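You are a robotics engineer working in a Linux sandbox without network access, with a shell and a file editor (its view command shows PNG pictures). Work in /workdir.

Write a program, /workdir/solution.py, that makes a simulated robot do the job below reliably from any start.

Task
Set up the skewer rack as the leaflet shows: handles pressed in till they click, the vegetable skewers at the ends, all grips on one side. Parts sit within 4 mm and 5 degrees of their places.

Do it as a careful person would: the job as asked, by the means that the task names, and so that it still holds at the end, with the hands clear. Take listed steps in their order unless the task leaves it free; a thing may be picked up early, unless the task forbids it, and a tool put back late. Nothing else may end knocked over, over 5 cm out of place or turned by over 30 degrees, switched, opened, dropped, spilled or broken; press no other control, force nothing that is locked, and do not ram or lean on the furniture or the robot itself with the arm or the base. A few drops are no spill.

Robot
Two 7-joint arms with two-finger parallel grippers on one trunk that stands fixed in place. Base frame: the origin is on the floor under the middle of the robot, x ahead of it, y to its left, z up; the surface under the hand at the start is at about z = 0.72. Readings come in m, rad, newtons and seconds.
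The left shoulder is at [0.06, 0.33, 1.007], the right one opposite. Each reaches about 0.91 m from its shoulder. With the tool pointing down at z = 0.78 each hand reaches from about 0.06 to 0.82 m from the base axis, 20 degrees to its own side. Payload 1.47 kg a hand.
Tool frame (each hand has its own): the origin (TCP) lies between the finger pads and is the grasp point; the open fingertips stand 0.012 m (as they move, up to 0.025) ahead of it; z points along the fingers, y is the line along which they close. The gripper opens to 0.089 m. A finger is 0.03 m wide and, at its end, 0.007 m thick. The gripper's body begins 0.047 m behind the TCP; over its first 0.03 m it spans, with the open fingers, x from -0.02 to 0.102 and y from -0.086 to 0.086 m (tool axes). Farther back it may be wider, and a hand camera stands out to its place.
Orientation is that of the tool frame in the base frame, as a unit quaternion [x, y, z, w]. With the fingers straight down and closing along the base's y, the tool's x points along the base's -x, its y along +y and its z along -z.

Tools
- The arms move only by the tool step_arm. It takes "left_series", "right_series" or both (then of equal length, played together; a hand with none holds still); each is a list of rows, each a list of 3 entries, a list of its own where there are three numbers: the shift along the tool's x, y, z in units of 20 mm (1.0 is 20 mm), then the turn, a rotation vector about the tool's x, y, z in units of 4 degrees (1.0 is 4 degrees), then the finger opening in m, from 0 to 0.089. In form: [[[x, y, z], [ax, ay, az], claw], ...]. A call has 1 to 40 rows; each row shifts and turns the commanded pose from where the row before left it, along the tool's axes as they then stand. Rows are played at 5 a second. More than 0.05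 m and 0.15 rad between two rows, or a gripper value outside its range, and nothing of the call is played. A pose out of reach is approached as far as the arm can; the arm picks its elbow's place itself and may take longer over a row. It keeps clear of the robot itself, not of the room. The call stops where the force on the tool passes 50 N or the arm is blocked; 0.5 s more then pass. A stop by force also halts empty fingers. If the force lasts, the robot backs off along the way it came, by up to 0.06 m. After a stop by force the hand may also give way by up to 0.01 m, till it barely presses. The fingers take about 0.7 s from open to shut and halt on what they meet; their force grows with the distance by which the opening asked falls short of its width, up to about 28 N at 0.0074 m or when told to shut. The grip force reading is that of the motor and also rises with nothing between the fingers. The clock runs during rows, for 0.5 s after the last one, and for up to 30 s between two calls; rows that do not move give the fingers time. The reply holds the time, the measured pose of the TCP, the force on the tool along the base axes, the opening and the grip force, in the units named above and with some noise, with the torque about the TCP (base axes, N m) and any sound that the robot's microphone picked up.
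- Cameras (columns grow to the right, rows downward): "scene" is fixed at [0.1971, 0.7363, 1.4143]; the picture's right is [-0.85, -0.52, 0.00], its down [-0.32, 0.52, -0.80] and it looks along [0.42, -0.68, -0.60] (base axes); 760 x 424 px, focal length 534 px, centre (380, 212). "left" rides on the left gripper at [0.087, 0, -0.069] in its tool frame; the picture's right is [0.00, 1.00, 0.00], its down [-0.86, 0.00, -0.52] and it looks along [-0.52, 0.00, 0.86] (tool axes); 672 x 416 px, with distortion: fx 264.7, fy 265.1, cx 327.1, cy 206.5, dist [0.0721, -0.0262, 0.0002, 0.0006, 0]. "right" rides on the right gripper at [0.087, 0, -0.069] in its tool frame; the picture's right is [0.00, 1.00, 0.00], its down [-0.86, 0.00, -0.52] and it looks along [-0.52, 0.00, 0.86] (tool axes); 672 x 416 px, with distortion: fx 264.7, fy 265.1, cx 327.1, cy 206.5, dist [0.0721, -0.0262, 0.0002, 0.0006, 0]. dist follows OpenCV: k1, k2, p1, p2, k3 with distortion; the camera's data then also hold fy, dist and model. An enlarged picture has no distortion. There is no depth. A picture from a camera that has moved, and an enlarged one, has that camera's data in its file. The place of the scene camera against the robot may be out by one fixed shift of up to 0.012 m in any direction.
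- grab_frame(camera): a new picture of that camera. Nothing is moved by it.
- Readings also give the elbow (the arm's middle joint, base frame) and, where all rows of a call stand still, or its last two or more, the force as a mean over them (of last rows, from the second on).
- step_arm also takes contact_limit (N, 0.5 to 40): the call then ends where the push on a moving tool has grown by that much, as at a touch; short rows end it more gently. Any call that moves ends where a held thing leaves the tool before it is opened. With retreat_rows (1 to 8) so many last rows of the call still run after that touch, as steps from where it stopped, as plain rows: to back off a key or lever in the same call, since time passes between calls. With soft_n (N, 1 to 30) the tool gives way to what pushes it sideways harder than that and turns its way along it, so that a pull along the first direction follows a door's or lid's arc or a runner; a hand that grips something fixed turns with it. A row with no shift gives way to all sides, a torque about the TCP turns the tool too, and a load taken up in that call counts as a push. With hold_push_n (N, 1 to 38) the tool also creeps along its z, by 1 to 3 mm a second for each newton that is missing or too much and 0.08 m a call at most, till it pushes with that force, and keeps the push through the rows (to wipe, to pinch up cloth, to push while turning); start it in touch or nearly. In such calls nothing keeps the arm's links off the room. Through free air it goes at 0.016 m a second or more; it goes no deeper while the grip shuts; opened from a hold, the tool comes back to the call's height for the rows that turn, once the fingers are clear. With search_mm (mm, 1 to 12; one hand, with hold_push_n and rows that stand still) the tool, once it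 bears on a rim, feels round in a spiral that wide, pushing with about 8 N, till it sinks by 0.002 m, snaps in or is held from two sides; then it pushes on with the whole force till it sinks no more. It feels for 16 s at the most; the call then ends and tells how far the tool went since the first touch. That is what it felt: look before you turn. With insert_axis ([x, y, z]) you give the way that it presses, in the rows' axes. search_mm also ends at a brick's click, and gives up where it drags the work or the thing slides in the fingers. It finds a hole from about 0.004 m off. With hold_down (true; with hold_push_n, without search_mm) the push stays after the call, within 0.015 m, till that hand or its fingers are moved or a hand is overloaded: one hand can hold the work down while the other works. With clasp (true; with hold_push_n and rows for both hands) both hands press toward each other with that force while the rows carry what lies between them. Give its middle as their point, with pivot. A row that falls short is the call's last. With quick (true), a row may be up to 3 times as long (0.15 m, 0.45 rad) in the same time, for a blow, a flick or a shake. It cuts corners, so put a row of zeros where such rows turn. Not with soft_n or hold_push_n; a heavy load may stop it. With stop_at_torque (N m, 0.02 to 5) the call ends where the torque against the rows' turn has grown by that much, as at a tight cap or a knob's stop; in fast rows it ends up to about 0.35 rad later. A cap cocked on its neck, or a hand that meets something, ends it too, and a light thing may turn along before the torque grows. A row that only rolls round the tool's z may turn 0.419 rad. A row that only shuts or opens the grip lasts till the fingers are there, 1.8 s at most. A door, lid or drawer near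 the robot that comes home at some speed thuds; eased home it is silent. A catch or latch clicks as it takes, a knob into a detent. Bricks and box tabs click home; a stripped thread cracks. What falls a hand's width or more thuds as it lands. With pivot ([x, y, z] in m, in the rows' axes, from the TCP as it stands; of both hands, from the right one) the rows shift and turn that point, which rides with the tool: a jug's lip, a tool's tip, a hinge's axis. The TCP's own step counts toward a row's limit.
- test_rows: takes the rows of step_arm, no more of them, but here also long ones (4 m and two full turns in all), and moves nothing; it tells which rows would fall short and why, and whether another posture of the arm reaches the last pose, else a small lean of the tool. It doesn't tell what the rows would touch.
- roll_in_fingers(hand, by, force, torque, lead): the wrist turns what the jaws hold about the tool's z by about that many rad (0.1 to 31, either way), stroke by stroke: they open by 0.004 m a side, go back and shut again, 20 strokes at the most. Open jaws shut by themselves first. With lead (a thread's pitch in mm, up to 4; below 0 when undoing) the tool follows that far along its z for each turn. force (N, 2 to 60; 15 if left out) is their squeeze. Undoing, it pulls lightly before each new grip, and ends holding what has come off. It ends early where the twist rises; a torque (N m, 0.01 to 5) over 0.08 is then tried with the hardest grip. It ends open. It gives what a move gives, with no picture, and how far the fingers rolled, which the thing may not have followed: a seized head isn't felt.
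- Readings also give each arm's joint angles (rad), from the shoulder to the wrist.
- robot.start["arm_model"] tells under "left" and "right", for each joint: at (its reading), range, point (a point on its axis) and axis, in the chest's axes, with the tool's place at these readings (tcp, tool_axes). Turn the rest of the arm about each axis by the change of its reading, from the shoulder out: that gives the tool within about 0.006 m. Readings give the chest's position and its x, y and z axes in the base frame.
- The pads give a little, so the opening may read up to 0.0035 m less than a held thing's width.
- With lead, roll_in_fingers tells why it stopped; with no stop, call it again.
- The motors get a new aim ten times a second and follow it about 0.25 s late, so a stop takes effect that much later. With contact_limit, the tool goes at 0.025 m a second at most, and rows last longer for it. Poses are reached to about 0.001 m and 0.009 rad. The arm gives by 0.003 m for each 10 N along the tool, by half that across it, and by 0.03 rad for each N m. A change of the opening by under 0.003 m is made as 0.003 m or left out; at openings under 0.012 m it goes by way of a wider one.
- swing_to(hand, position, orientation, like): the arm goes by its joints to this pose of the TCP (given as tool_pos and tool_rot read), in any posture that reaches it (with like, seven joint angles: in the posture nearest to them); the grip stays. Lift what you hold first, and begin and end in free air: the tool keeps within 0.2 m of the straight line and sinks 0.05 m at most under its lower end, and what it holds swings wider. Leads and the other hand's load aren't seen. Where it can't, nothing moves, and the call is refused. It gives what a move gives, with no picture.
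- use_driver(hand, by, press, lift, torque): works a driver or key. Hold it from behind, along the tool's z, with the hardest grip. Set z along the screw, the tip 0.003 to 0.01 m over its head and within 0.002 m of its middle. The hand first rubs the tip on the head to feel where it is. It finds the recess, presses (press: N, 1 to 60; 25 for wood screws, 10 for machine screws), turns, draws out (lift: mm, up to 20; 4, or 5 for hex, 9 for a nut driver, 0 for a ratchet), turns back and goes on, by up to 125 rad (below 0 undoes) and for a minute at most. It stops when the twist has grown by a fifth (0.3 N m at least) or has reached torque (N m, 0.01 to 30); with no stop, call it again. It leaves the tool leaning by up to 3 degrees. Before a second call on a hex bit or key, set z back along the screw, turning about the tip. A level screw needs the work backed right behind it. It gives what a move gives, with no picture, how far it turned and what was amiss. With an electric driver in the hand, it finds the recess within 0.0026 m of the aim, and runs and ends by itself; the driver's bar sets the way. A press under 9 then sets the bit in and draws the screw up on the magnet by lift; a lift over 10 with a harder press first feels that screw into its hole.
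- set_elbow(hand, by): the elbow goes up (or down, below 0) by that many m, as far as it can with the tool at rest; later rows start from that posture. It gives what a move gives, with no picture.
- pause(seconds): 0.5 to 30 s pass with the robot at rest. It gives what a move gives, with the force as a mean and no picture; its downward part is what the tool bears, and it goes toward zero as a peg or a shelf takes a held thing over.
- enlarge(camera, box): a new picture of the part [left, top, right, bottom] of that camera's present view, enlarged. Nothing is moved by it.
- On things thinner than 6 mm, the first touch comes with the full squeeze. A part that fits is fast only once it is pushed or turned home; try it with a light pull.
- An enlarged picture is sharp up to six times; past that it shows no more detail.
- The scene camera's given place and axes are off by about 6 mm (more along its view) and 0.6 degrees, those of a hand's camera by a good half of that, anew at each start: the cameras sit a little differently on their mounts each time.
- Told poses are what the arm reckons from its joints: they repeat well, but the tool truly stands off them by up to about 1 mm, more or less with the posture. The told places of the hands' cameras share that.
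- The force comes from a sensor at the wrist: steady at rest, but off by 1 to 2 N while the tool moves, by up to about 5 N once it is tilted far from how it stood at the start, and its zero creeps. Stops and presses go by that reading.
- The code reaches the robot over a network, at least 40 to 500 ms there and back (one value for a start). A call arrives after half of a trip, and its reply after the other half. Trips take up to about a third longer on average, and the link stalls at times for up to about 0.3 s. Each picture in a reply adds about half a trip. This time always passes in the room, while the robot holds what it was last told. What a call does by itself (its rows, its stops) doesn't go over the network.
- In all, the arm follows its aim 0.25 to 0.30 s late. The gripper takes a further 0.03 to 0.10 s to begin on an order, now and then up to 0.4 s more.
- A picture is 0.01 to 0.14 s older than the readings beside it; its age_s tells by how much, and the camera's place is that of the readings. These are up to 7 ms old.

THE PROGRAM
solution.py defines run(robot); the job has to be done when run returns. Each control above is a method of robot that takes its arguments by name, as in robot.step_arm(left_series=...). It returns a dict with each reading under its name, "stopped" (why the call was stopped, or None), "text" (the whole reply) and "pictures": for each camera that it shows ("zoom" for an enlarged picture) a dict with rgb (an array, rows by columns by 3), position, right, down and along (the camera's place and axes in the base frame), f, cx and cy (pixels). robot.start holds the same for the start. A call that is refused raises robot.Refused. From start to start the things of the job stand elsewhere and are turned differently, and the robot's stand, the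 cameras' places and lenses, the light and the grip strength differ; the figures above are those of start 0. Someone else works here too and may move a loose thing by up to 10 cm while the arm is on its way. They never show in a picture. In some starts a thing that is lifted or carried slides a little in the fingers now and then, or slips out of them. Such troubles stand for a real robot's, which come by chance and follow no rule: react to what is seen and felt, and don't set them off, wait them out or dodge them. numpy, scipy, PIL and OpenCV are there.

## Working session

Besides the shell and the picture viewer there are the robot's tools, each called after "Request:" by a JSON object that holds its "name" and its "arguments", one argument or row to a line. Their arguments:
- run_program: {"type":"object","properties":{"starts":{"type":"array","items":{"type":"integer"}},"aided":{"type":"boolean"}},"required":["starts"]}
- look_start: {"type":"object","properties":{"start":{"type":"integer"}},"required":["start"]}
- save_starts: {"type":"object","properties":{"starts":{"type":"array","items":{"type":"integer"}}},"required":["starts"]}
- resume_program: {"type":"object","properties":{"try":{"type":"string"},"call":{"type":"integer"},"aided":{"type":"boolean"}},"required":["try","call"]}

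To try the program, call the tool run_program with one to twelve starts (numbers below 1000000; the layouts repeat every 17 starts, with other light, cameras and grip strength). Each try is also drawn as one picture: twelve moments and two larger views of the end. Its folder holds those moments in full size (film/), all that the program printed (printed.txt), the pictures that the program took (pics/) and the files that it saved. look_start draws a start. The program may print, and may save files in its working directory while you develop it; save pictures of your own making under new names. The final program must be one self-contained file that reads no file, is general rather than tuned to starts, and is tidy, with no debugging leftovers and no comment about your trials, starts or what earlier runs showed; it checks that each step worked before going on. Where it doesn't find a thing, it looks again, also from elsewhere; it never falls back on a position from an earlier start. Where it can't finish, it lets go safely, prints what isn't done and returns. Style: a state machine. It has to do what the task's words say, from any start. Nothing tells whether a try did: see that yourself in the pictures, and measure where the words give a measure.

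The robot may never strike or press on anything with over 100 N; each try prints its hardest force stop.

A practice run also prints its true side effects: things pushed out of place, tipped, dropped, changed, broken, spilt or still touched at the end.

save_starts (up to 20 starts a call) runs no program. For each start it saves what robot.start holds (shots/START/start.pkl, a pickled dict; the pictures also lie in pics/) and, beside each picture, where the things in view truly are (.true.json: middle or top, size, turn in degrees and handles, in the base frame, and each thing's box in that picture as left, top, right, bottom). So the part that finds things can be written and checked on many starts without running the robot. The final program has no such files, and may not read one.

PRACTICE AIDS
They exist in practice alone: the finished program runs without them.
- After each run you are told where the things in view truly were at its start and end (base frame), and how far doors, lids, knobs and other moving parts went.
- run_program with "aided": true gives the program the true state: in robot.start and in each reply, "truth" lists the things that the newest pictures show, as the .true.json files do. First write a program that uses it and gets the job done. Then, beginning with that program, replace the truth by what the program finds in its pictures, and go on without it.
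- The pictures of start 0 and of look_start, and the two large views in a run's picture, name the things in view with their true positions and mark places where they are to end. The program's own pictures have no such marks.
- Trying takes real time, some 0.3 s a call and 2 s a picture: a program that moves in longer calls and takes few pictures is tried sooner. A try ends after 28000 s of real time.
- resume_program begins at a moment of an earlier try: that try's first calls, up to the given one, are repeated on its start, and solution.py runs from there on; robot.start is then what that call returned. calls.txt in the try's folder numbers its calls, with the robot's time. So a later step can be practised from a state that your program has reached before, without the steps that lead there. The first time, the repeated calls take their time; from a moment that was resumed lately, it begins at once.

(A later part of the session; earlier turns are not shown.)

```bash
cd /workdir; cat src/a_geom.py src/b_arm.py
```

```text
"""Sets up the skewer rack: drip pan, rails, handles, lamb skewers, vegetable skewers.

The hand cameras find every thing by fitting a model of its edges and colours to their pictures.
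One hand carries a part while the other watches from the side. Lengths are in metres, angles in
radians, and a pose is a 4 x 4 matrix.
"""
import collections
import functools
import itertools
from dataclasses import dataclass, replace

import cv2
import numpy as np
from scipy.spatial.transform import Rotation

TABLE = 0.72
UP = np.array([0.0, 0.0, 1.0])
DEG = np.pi / 180


class Setback(Exception):
    """A step did not work out."""


# ---------------------------------------------------------------------------------------- poses

def pose(x=0.0, y=0.0, z=0.0, yaw=0.0, pitch=0.0, roll=0.0):
    result = np.eye(4)
    result[:3, :3] = Rotation.from_euler("ZYX", [yaw, pitch, roll]).as_matrix()
    result[:3, 3] = x, y, z
    return result


def step(vector):
    """The pose of a shift and a rotation vector, or the poses of a table of them."""
    result = np.tile(np.eye(4), vector.shape[:-1] + (1, 1))
    result[..., :3, :3] = Rotation.from_rotvec(vector[..., 3:]).as_matrix()
    result[..., :3, 3] = vector[..., :3]
    return result


def between(start, end):
    """The shift and rotation vector that lead from one pose to another, in the first one's axes."""
    relative = inverse(start) @ end
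    return np.r_[relative[:3, 3], Rotation.from_matrix(relative[:3, :3]).as_rotvec()]


def inverse(frame):
    result = np.eye(4)
    result[:3, :3] = frame[:3, :3].T
    result[:3, 3] = -frame[:3, :3].T @ frame[:3, 3]
    return result


def apply(frame, points):
    return np.asarray(points, float) @ frame[:3, :3].T + frame[:3, 3]


def shifted(frame, offset):
    result = frame.copy()
    result[:3, 3] += offset
    return result


def raised(frame, height):
    return shifted(frame, height * UP)


def heading(frame):
    return np.arctan2(frame[1, 0], frame[0, 0])


def footprint(frame):
    """The level pose on the table right under a pose."""
    return pose(frame[0, 3], frame[1, 3], TABLE, heading(frame))


def unit(vectors):
    return vectors / np.maximum(np.linalg.norm(vectors, axis=-1, keepdims=True), 1e-12)


def near_angle(angle, centre=0.0):
    """The same angle, within half a turn of the centre."""
    return (angle - centre + np.pi) % (2 * np.pi) - np.pi + centre


def length(vector):
    return float(np.linalg.norm(vector))


# ----------------------------------------------------------------------------------------- arms

POINTING_DOWN = np.diag([-1.0, 1.0, -1.0])
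WIDE_OPEN = 0.089
FINGERTIP = 0.025        # ahead of the TCP
PAD_HALF_WIDTH = 0.015
WRIST_BEHIND = 0.2467    # the wrist lies this far behind the TCP ...
WRIST_ASIDE = 0.076      # ... and this far toward the shoulder
UPPER_ARM, FOREARM = 0.2975, 0.351
FULL_STRETCH = 0.638     # from shoulder to wrist
LEAST_BEND = 0.3         # a straighter wrist may flip over and jam
WRIST_TURN = 148 * DEG   # either way from the middle of its range
CLEAR_HEIGHT = TABLE + 0.108
HAND_OUTLINE = np.array([[0, 0.03, 0.025], [0, -0.03, 0.025], [0.11, 0, -0.05], [0.11, 0, -0.11], [0, 0.08, -0.06],
                         [0, -0.08, -0.06], [-0.05, 0, -0.12], [-0.05, 0, -0.25], [0.05, 0, -0.25]])


def lean_and_yaw(frame):
    """Splits a tool's orientation into a lean from the vertical and a turn about it."""
    axis = np.cross(-UP, frame[:3, 2])
    lean = unit(axis) * np.arctan2(length(axis), -frame[2, 2])
    return lean, heading(Rotation.from_rotvec(-lean).as_matrix() @ frame[:3, :3] @ POINTING_DOWN)


def tool_pose(position, lean, yaw):
    result = step(np.r_[position, lean]) @ pose(yaw=yaw)
    result[:3, :3] = result[:3, :3] @ POINTING_DOWN
    return result


class Arm:
    """One arm: its latest readings, what it can reach, and its moves."""

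    def __init__(self, robot, side):
        self.robot, self.side = robot, side
        self.sign = 1 if side == "left" else -1
        self.shoulder = np.array([0.06, 0.33 * self.sign, 1.007])
        self.read(robot.start)
        self.opening = min(self.width, WIDE_OPEN)
        self.clicked = False
        self.cargo = []      # points around what it holds, in the tool's frame
        self.other = None

    def read(self, reply):
        self.pose = np.eye(4)
        self.pose[:3, :3] = Rotation.from_quat(reply[f"{self.side}_tool_rot"]).as_matrix()
        self.pose[:3, 3] = reply[f"{self.side}_tool_pos"]
        self.width = reply[f"{self.side}_width"]
        self.force = np.array(reply.get(f"{self.side}_mean force", reply[f"{self.side}_wrist_force"]))
        bend, self.wrist_angle = reply[f"{self.side}_joint angles"][5:]
        self.flipped = bend < 0

    def bearing(self, frame):
        """The direction from the shoulder to the wrist, seen from above."""
        span = frame[:3, 3] - WRIST_BEHIND * frame[:3, 2] - self.shoulder
        return np.arctan2(span[1], span[0])

    def span(self, frame):
        """The vector from the shoulder to the wrist."""
        axis = frame[:3, 2]
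        span = frame[:3, 3] - WRIST_BEHIND * axis - self.shoulder
        return span - WRIST_ASIDE * unit(span - axis * (span @ axis))

    def stretch(self, frame):
        return length(self.span(frame))

    def bend(self, frame):
        """How far the tool points down from the line of the forearm, with the elbow up."""
        stretch, ahead, axis = self.stretch(frame), unit(self.span(frame)), frame[:3, 2]
        slope = np.arccos(min(1.0, (stretch ** 2 + FOREARM ** 2 - UPPER_ARM ** 2) / (2 * stretch * FOREARM)))
        return np.arctan2(axis @ unit(ahead * ahead[2] - UP), axis @ ahead) - slope

    def twist(self, frame):
        """How far the last joint stands from the middle of its range."""
        return near_angle(lean_and_yaw(frame)[1] - self.bearing(frame) - np.pi)

    def strain(self, frame):
        """Nothing for a comfortable pose, 1 at a limit of the arm and endless beyond."""
        stretch = self.stretch(frame)
        if not 0.22 < stretch < FULL_STRETCH:
            return np.inf
        margins = np.array([(FULL_STRETCH - stretch) / 0.04, (WRIST_TURN - abs(self.twist(frame))) / 0.6,
                            (self.bend(frame) - LEAST_BEND) / 0.35])
        return np.sum(np.maximum(1 - margins, 0) ** 2) if margins.min() > 0 else np.inf

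    def path(self, goals, stride, swing=0.14):
        """The poses that lead through the goals, turning the way that the wrist allows."""
        poses = [self.pose]
        lean, yaw = lean_and_yaw(self.pose)
        yaw = near_angle(yaw, self.bearing(self.pose) + np.pi + self.sign * self.wrist_angle)
        for goal in goals:
            goal_lean, goal_yaw = lean_and_yaw(goal)
            slight = abs(near_angle(goal_yaw - yaw)) < 20 * DEG
            goal_yaw = near_angle(goal_yaw, yaw if slight else self.bearing(goal) + np.pi)
            start = np.r_[poses[-1][:3, 3], lean, yaw]
            change = np.r_[goal[:3, 3], goal_lean, goal_yaw] - start
            count = int(np.ceil(max(length(change[:3]) / stride, (length(change[3:6]) + abs(change[6])) / swing, 1)))
            shares = np.r_[0.4, np.ones(count - 1), 0.6] if count > 2 else np.ones(count)
            for done in np.cumsum(shares) / shares.sum():
                point = start + change * done
                poses.append(tool_pose(point[:3], point[3:6], point[6]))
            lean, yaw = goal_lean, goal_yaw
        return poses

    def rows(self, goals, stride, swing=0.14):
        moves = [between(*pair) for pair in itertools.pairwise(self.path(goals, stride, swing))]
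        return [[(move[:3] / 0.02).tolist(), (move[3:] / (4 * DEG)).tolist(), self.opening] for move in moves]

    def route(self, goal):
        """The goals that take the hand and its cargo over everything on the table."""
        outline = np.vstack([HAND_OUTLINE, *self.cargo])
        droop = max(frame[2, 3] - apply(frame, outline)[:, 2].min() for frame in self.path([goal], 0.2, 0.3))
        height = CLEAR_HEIGHT + droop
        above = [raised(frame, height - frame[2, 3]) for frame in (self.pose, goal) if frame[2, 3] < height - 0.004]
        return above + [goal]

    def still(self, count):
        return [[[0.0] * 3, [0.0] * 3, self.opening]] * count

    def play(self, rows, **options):
        """Plays the rows and returns why they were stopped, or None."""
        for first in range(0, len(rows), 40):
            reply = self.robot.step_arm(**{f"{self.side}_series": rows[first:first + 40]}, **options)
            self.read(reply)
            self.other.read(reply)
            self.clicked |= any(word in str(reply.get("heard", "")) for word in ("snap", "click"))
            if reply["stopped"]:
                return reply["stopped"]
        return None

    def can_go(self, *goals):
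        """Asks the robot whether the arm gets through the goals."""
        rows = self.rows(goals, stride=0.25, swing=0.6)
        try:
            return "every row is in reach" in self.robot.test_rows(**{f"{self.side}_series": rows[:40]})["text"]
        except self.robot.Refused:
            return False

    def go(self, *goals, stride=0.04, slack=0.012):
        """Moves through free air and comes to rest."""
        for remaining in (goals, goals[-1:]):
            stopped = self.play(self.rows(remaining, stride) + self.still(1))
            if stopped:
                raise Setback(f"the {self.side} arm stopped: {stopped}")
            if length(self.pose[:3, 3] - goals[-1][:3, 3]) < slack:
                return
        raise Setback(f"the {self.side} arm fell short of {goals[-1][:3, 3].round(3)}")

    def travel(self, goal, **options):
        self.go(*self.route(goal), **options)

    def rise(self, height):
        """Backs out slowly along the fingers and goes up, drawing in as far as the reach needs."""
        clear, goal = self.pose @ pose(z=-0.03), raised(self.pose, height)
        while self.stretch(goal) > FULL_STRETCH - 0.01:
            goal = shifted(goal, 0.005 * unit((self.shoulder - goal[:3, 3]) * (1, 1, 0)))
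        self.go(clear, stride=0.008, slack=0.04)
        self.go(goal, slack=0.04)

    def swing(self, goal):
        """Goes up and then, by its joints, to a pose, in a posture like the one that it started in."""
        self.play(self.rows([raised(self.pose, max(0.0, CLEAR_HEIGHT + 0.1 - self.pose[2, 3]))], 0.04))
        self.read(self.robot.swing_to(hand=self.side, position=goal[:3, 3].tolist(),
                                      orientation=Rotation.from_matrix(goal[:3, :3]).as_quat().tolist(),
                                      like=[float(angle) for angle in self.robot.start[f"{self.side}_joint angles"]]))

    def settle(self, goal, points):
        """Trims the pose till the points, which ride with the tool, are right above where they should be."""
        for _ in range(3):
            if np.linalg.norm((apply(self.pose, points) - apply(goal, points))[:, :2], axis=1).max() < 0.0007:
                return
            self.go(self.pose @ step(0.7 * between(self.pose, goal)))

    def feel(self, goal, limit=3.0, stride=0.005):
        """Moves slowly and tells whether something was touched on the way."""
        return self.play(self.rows([goal], stride), contact_limit=limit) is not None

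    def nudge(self, offset, stride=0.004):
        """Shifts the arm's aim, whatever is in the way, and waits for a steady reading of the force."""
        stopped = self.play(self.rows([shifted(self.pose, offset)], stride) + self.still(2))
        if stopped:
            raise Setback(f"the {self.side} arm stopped: {stopped}")

    def grip(self, opening):
        self.opening = opening
        self.play(self.still(1))
```

```bash
cd /workdir; cat src/d1_view.py src/d2_fit.py
```

```text
# ------------------------------------------------------------------------------------- pictures

def doubt(shift, turn):
    """How far a pose may be off along and about its three axes, from millimetres and degrees."""
    return np.maximum(np.r_[np.ones(3) * shift / 1000, np.ones(3) * turn * DEG], 1e-6)


SURE = doubt(0, 0)


class Body:
    """A thing, where it is believed to be, and how far that may be off, turning about a pivot."""

    def __init__(self, model, frame, spread=SURE, pivot=(0, 0, 0)):
        self.model, self.pose, self.guess = model, frame, frame
        self.spread, self.pivot = spread, pose(*pivot)

    def corners(self):
        return apply(self.pose, self.model.corners)

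    def points(self):
        return apply(self.pose, self.model.edges[:, :3])

    def contains(self, points, margin):
        """Which of the points lie in one of its boxes, grown by the margin."""
        local, boxes = apply(inverse(self.pose), points)[:, None], self.model.boxes
        return ((local > boxes[:, 0] - margin) & (local < boxes[:, 1] + margin)).all(axis=2).any(axis=1)

    def departure(self):
        return between(self.guess @ self.pivot, self.pose @ self.pivot)

    def moved(self, vector):
        return self.pose @ self.pivot @ step(vector) @ inverse(self.pivot)

    def leverage(self, points, normals):
        """How far each kind of move carries the points along their normals."""
        local = inverse(self.pose @ self.pivot)
        normals = normals @ local[:3, :3].T
        return np.c_[normals, np.cross(apply(local, points), normals)]


def hidden(points, eye, bodies):
    """Which of the points lie behind a box of the bodies, seen from the eye."""
    result = np.zeros(len(points), bool)
    for body in bodies:
        local = inverse(body.pose)
        starts, end = apply(local, points)[:, None], apply(local, eye)
        rays = np.where(abs(end - starts) < 1e-9, 1e-9, end - starts)
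        enter = (body.model.boxes[:, 0] + 0.0009 - starts) / rays
        leave = (body.model.boxes[:, 1] - 0.0009 - starts) / rays
        first, last = np.minimum(enter, leave).max(axis=2), np.maximum(enter, leave).min(axis=2)
        result |= (np.maximum(first, 0) < np.minimum(last, 1)).any(axis=1)
    return result


def ramp(values, low, high):
    return np.clip((values - low) / (high - low), 0, 1)


def blurred(image, sigma):
    return cv2.GaussianBlur(image, (0, 0), sigma)


def rarity(directions):
    """Weights that add up to 1 and favour the rare ones among directions, given as complex numbers."""
    weights = 1 / (np.sum(np.outer(directions, directions.conj()).real ** 8, axis=1) + 0.1 * len(directions))
    return weights / max(weights.sum(), 1e-9)


def slopes(image):
    return np.dstack([cv2.Sobel(image, cv2.CV_32F, 1, 0), cv2.Sobel(image, cv2.CV_32F, 0, 1)]) / 8


def sample(image, pixels):
    """The image's values at a table of pixels; nothing outside it."""
    return np.atleast_3d(cv2.remap(image, pixels.astype(np.float32), None, cv2.INTER_LINEAR))


class View:
    """A picture without distortion, the camera that took it, and the hands that may be in the way."""

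    def __init__(self, picture, tint, mount, hands):
        self.told = np.eye(4)
        self.told[:3, :3] = Rotation.from_matrix(np.c_[picture["right"], picture["down"], picture["along"]]).as_matrix()
        self.told[:3, 3] = picture["position"]
        self.mount, self.slip, self.hands = mount, Body(None, np.eye(4)), hands
        self.focal, self.centre = picture["f"], np.array([picture["cx"], picture["cy"]])
        self.rgb = blurred(np.minimum(picture["rgb"] / (255 * tint), 1 / tint.max()).astype(np.float32), 0.7)
        self.size = np.array(self.rgb.shape[1::-1])
        total = self.rgb.sum(axis=2)
        self.darkness = -np.sqrt(total)
        self.warmth = 2 * (self.rgb[..., 0] - self.rgb[..., 2]) / (total + 0.25)
        self.slopes = np.dstack([slopes(self.warmth), slopes(self.darkness)])
        self.cache = {}

    @property
    def pose(self):
        """The told pose, corrected for how the camera sits and for how the arm stood."""
        return self.told @ self.mount.pose @ self.slip.pose

    def shift(self, seen, known):
        """Corrects the camera's pose so that a thing seen at one pose appears at the known one."""
        self.slip.pose = self.slip.pose @ inverse(self.pose) @ known @ inverse(seen) @ self.pose

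    def project(self, points):
        """The pixels of the points, and the size of a pixel there."""
        local = apply(inverse(self.pose), points)
        size = np.maximum(local[..., 2], 1e-3) / self.focal
        return local[..., :2] / size[..., None] + self.centre, size

    def shows(self, points, bodies):
        pixels, size = self.project(points)
        inside = ((pixels > 3) & (pixels < self.size - 4)).all(axis=1) & (size * self.focal > 0.02)
        inside[inside] = ~hidden(points[inside], self.pose[:3, 3], [*bodies, *self.hands])
        return inside

    def colours(self, points):
        """The picture's colours at those of the points that it shows."""
        return sample(self.rgb, self.project(points[self.shows(points, [])])[0][None])[0]

    def outline(self, body):
        """The points of a body's edges that face the right way, their outward normals, cues and scatters."""
        edges, turn = body.model.edges, body.pose[:3, :3].T
        axes, tangents = apply(body.pose, edges[:, :3]), edges[:, 3:6] @ turn
        across = np.cross(tangents, unit(self.pose[:3, 3] - axes))
        clear = np.tile(np.linalg.norm(across, axis=1) > 0.25, 2)
        edges, axes, normals = np.tile(edges, (2, 1)), np.tile(axes, (2, 1)), unit(np.vstack([across, -across]))
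        keep = clear & (np.sum(normals * (edges[:, 6:9] @ turn), axis=1) > edges[:, 10] - 1e-3)
        return (axes + edges[:, 9:10] * normals)[keep], normals[keep], edges[keep, 11].astype(int), edges[keep, 12]

    def directions(self, normals):
        """The normals of edges as they lie in the picture."""
        return unit(normals @ self.pose[:3, :2])

    def measure(self, body, bodies, reach):
        """Looks across a body's visible outline for the nearest clear edges.

        Gives the outline's points and normals, the edges' distances and clearness, and the noise.
        """
        outline = self.outline(body)
        points, normals, cues, scatter = (values[self.shows(outline[0], bodies)] for values in outline)
        if not len(points):
            return points, normals, scatter, scatter, scatter
        pixel = self.project(points)[1]
        noise = np.hypot(scatter, 0.5 * pixel)
        reach = np.maximum(reach, 3 * noise)
        count = int(np.clip(1.4 * np.max(reach / pixel), 6, 60))
        steps, stride = np.arange(-count - 1, count + 2), reach / count
        values = sample(self.slopes, self.project(points[:, None] + (stride[:, None] * steps)[..., None] * normals[:, None])[0])
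        direction = self.directions(normals)[:, None]
        warmer, darker = -np.sum(values[..., :2] * direction, axis=2), -np.sum(values[..., 2:] * direction, axis=2)
        response = np.choose(cues[:, None], [np.hypot(warmer, darker), warmer, darker])
        before, middle, after = response[:, :-2], response[:, 1:-1], response[:, 2:]
        peaks = np.where((middle >= before) & (middle > after), np.maximum(middle, 0), 0)
        best = np.arange(len(points)), np.argmax(np.sqrt(peaks) * np.exp(-(steps[1:-1] / count) ** 2), axis=1)
        fraction = (after - before)[best] / np.maximum(2 * (2 * middle - before - after)[best], 1e-9)
        distance = (steps[1:-1][best[1]] + np.clip(fraction, -0.5, 0.5)) * stride
        return points, normals, distance, ramp(peaks[best], 0.006, 0.025), noise

    def evidence(self, cue, blur):
        """A map of where a cue shows: an edge's direction, doubled if its sign is unknown, or a colour."""
        if (cue, blur) not in self.cache:
            if blur:
                found = blurred(self.evidence(cue, 0), blur) * (max(1, blur / 1.5) if cue < RED else 1)
            elif cue in COLOURS:
                hsv = cv2.cvtColor(self.rgb, cv2.COLOR_RGB2HSV)
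                hsv[..., 0] = (hsv[..., 0] + 180) % 360 - 180
                (low, high), soft = np.array(COLOURS[cue], np.float32).T, np.array([4, 0.07, 0.07], np.float32)
                found = np.dstack([ramp(np.minimum(hsv - low, high - hsv) / soft, -1, 1).min(axis=2)] * 2)
            else:
                warmer, darker = np.moveaxis(-self.slopes.view(np.complex64), 2, 0)
                found = [warmer ** 2 + darker ** 2, warmer, darker][cue]
                found = found / (abs(found) + [0.02 ** 2, 0.02, 0.02][cue])
                found = np.dstack([found.real, found.imag])
            self.cache[cue, blur] = found
        return self.cache[cue, blur]

    def witnesses(self, body, bodies, count):
        """Points of a body that the picture should show, their cues and weights, and the share in sight.

        An edge's weight holds its direction as a complex number. Rare directions and colours weigh more.
        """
        points, normals, cues, _ = self.outline(body)
        shown = np.flatnonzero(self.shows(points, bodies) if bodies else np.ones(len(points)))
        share = len(shown) / len(points)
        shown = shown[np.linspace(0, len(shown) - 1, min(count, len(shown))).astype(int)]
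        directions = self.directions(normals[shown]) @ (1, 1j)
        patches = apply(body.pose, body.model.patches[:, :3])
        seen = self.shows(patches, [other for other in bodies if other is not body]) if bodies else slice(None)
        colours = body.model.patches[seen, 3].astype(int)
        tints = 1 / (np.sum(colours[:, None] == colours, axis=1) + 2)
        tints *= 0.3 / max(tints.sum(), 0.6)
        directions *= np.where(cues[shown] == CONTRAST, directions, 1) * rarity(directions) * (1 - tints.sum())
        return np.vstack([points[shown], patches[seen]]), np.r_[cues[shown], colours], np.r_[directions, tints], share

    def likeness(self, body, bodies, frames, blur, count=120):
        """How well the picture shows a body at each of the frames near its pose, and the share in sight."""
        points, cues, weights, share = self.witnesses(body, bodies, count)
        points = np.c_[apply(inverse(body.pose), points), np.ones(len(points))]
        local = (inverse(self.pose) @ frames)[:, :3].astype(np.float32) @ points.T.astype(np.float32)
        pixels = np.moveaxis(self.focal * local[:, :2] / np.maximum(local[:, 2:], 1e-3), 1, 2) + self.centre.astype(np.float32)
        blur = np.clip(2.0 ** np.round(np.log2(blur / self.project(body.corners().mean(axis=0))[1])), 1, 16)
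        scores = np.zeros(len(frames))
        for cue in np.unique(cues):
            values, weight = sample(self.evidence(cue, blur), pixels[:, cues == cue]), weights[cues == cue]
            size = abs(weight)
            scores += np.minimum(values[..., 0] * (weight.real / size) + values[..., 1] * (weight.imag / size), 1) @ size
        return scores, share

    def agreement(self, body, bodies):
        """How closely a body's outline lies on the picture's edges; what is out of sight counts for little."""
        _, normals, distance, clearness, noise = self.measure(body, bodies, 0.003)
        closeness = rarity(self.directions(normals) @ (1, 1j)) @ (clearness * np.exp(-0.35 * (distance / noise) ** 2))
        scores, share = self.likeness(body, bodies, body.pose[None], 0.0005)
        return share * (0.6 * closeness + 0.4 * scores[0]) + (1 - share) * 0.22
# -------------------------------------------------------------------------------------- fitting

EDGE_KINSHIP = 8.0    # so many neighbouring points of an edge tell no more than one


def fit(views, bodies, others=(), reaches=(0.002, 0.001, 0.001), cameras=()):
    """Moves the bodies and cameras, within their doubts, till the outlines lie on the pictures' edges."""
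    unknowns = [*bodies, *cameras]
    columns = {body: slice(6 * index, 6 * index + 6) for index, body in enumerate(unknowns)}
    spread = np.concatenate([body.spread for body in unknowns])
    for reach in reaches:
        tables = []
        for view, body in itertools.product(views, bodies):
            points, normals, distance, clearness, noise = view.measure(body, [*bodies, *others], reach)
            rates = np.zeros((len(points), len(spread)))
            rates[:, columns[body]] = body.leverage(points, normals)
            for part in (view.mount, view.slip):
                if part in columns:
                    rates[:, columns[part]] = -Body(None, view.pose, pivot=part.pivot[:3, 3]).leverage(points, normals)
            tables.append((rates * spread, distance, clearness, noise))
        rates, distance, clearness, noise = map(np.concatenate, zip(*tables))
        departure = np.concatenate([body.departure() for body in unknowns]) / spread
        change = np.zeros(len(spread))
        for slack in reach * np.array([1.0, 0.5, 0.25, 0.12]):
            misfit = (distance - rates @ change) / np.maximum(1.5 * noise, slack)
            weights = clearness / (1 + misfit ** 2) ** 2 / noise ** 2 / EDGE_KINSHIP
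            knowledge = rates.T @ (rates * weights[:, None]) + np.eye(len(spread))
            change = np.linalg.solve(knowledge, rates.T @ (weights * distance) - departure)
        for body in unknowns:
            body.pose = body.moved((change * spread)[columns[body]])


def likeness(views, body, others, frames, blur):
    """How well the pictures together show a body at each of the frames, and how much of it they show."""
    scores, shares = zip(*(view.likeness(body, [body, *others], frames, blur) for view in views))
    return np.array(shares) @ np.array(scores) / max(sum(shares), 1e-9), max(shares)


def support(views, body, others=()):
    """How well the pictures bear out a body's pose; nothing if they show too little of it."""
    scores, share = likeness(views, body, others, body.pose[None], 0.0005)
    return scores[0] * ramp(share, 0.05, 0.15)


def home_in(views, body, others=()):
    """Tries poses all over a body's doubt, then ever closer around the best, and moves it to the very best."""
    random = np.random.default_rng(0)
    lever = np.linalg.norm(np.cross(body.model.corners[:, None] - body.pivot[:3, 3], np.eye(3)), axis=2).max(axis=0)
    moves = np.vstack([np.zeros(6), random.normal(size=(1200, 6)) * body.spread])
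    for blur in (0.003, 0.002, 0.001, 0.0007):
        scores = likeness(views, body, others, body.moved(moves), blur)[0] - 0.004 * np.sum((moves / body.spread) ** 2, axis=1)
        best = moves[np.argsort(-scores)[:30]]
        jitter = np.minimum(body.spread, blur / np.r_[1.5, 1.5, 1.5, lever])
        moves = np.vstack([best, np.repeat(best, 20, axis=0) + random.normal(size=(600, 6)) * jitter])
    body.pose = body.moved(best[0])


def sweep(views, model, attitude, centre, radius, count, heights=(0.0,), grain=0.006):
    """The poses around a centre at which the pictures best show a thing that lies in an attitude, best first."""
    line, found, best = np.arange(-radius, radius, grain), [], []
    offsets = np.array([(x, y, z, 0, 0, 0) for x in line for y in line for z in heights if np.hypot(x, y) < radius])
    in_sight = np.any([view.shows(offsets[:, :3] + (*centre[:2], TABLE), []) for view in views], axis=0)
    if not in_sight.any():
        return []
    shifts, corners = step(offsets[in_sight]), apply(attitude, model.corners)
    middle, period = corners.mean(axis=0) * (1, 1, 0), model.period if attitude[2, 2] > 0.99 else 2 * np.pi
    for yaw in np.arange(0, period, 1.5 * grain / np.linalg.norm((corners - middle)[:, :2], axis=1).max()):
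        body = Body(model, pose(*centre[:2], TABLE, yaw) @ shifted(attitude, -middle))
        frames = shifts @ body.pose
        scores = sum(view.likeness(body, [], frames, grain / 1.2, count=60)[0] for view in views)
        found += [(scores[index], frames[index].copy()) for index in np.argsort(-scores)[:8 * count]]
    for _, frame in sorted(found, key=lambda entry: -entry[0]):
        if len(best) < count and all(gap(model, frame, other) > 4.2 * grain for other in best):
            best.append(frame)
    return best


def gap(model, first, second):
    """How far the corners of a thing lie apart at most between two of its poses."""
    return np.linalg.norm(apply(first, model.corners) - apply(second, model.corners), axis=1).max()


def refine(views, model, frame, spread, others=(), pivot=(0, 0, 0)):
    """The body near a frame that fits the pictures best, and how well they bear it out."""
    body = Body(model, frame, spread, pivot)
    home_in(views, body, others)
    fit(views, [body], others)
    return body, support(views, body, others)


def credit(views, body, others, twins):
    """How well the pictures bear out a body; less if it sinks into others, nothing if it overlays a twin."""
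    points = body.points()
    if any(twin.contains(points, 0.002).mean() > 0.35 for twin in twins):
        return 0.0
    sunk = np.any([points[:, 2] < TABLE - 0.002] + [other.contains(points, -0.001) for other in others], axis=0)
    return np.mean([view.agreement(body, [body, *others]) for view in views]) - 0.5 * sunk.mean()


def likeliest(views, model, frames, shake, others, twins):
    """Refines the frames, then shaken copies of the best; gives the body with the most credit, and that credit.

    Shadows and highlights can mislead the coarse steps, so moved copies get the fine fit alone.
    """
    random, found, spread = np.random.default_rng(0), [], np.minimum(doubt(4, (7, 7, 4)), 2 * shake)
    for _ in range(4):
        for frame in frames:
            body = refine(views, model, frame, spread, others, model.middle)[0]
            found.append((body, credit(views, body, others, twins)))
        found.sort(key=lambda entry: -entry[1])
        best = []
        for body, _ in found:
            if len(best) < 3 and all(gap(model, body.pose, other) > 0.02 for other in best):
                best.append(body.pose)
        frames = [Body(model, frame, pivot=random.choice(model.edges)[:3]).moved(random.normal(size=6) * shake * (turn > 0))
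                  for frame in best for turn in range(8)]
    moves = [pose(*axis * distance) for axis in (X, Y, Z) for distance in (-0.008, -0.004, 0.004, 0.008)]
    moves += [pose(*end, roll=roll * DEG) @ pose(*-end) for end in model.corners[[0, -1]] for roll in (-9, 9)]
    for _ in range(3):
        frame = found[0][0].pose
        for move in moves:
            body = Body(model, frame @ move, spread, model.middle)
            fit(views, [body], others, (0.003, 0.003, 0.002, 0.001))
            found.append((body, credit(views, body, others, twins)))
        found.sort(key=lambda entry: -entry[1])
    return found[0]


def turned_like(frame, example, model):
    """Of the poses at which a thing looks the same, the one that points the way of the example."""
    return frame @ pose(yaw=np.pi) if model.period == np.pi and frame[:3, 0] @ example[:3, 0] < 0 else frame
```

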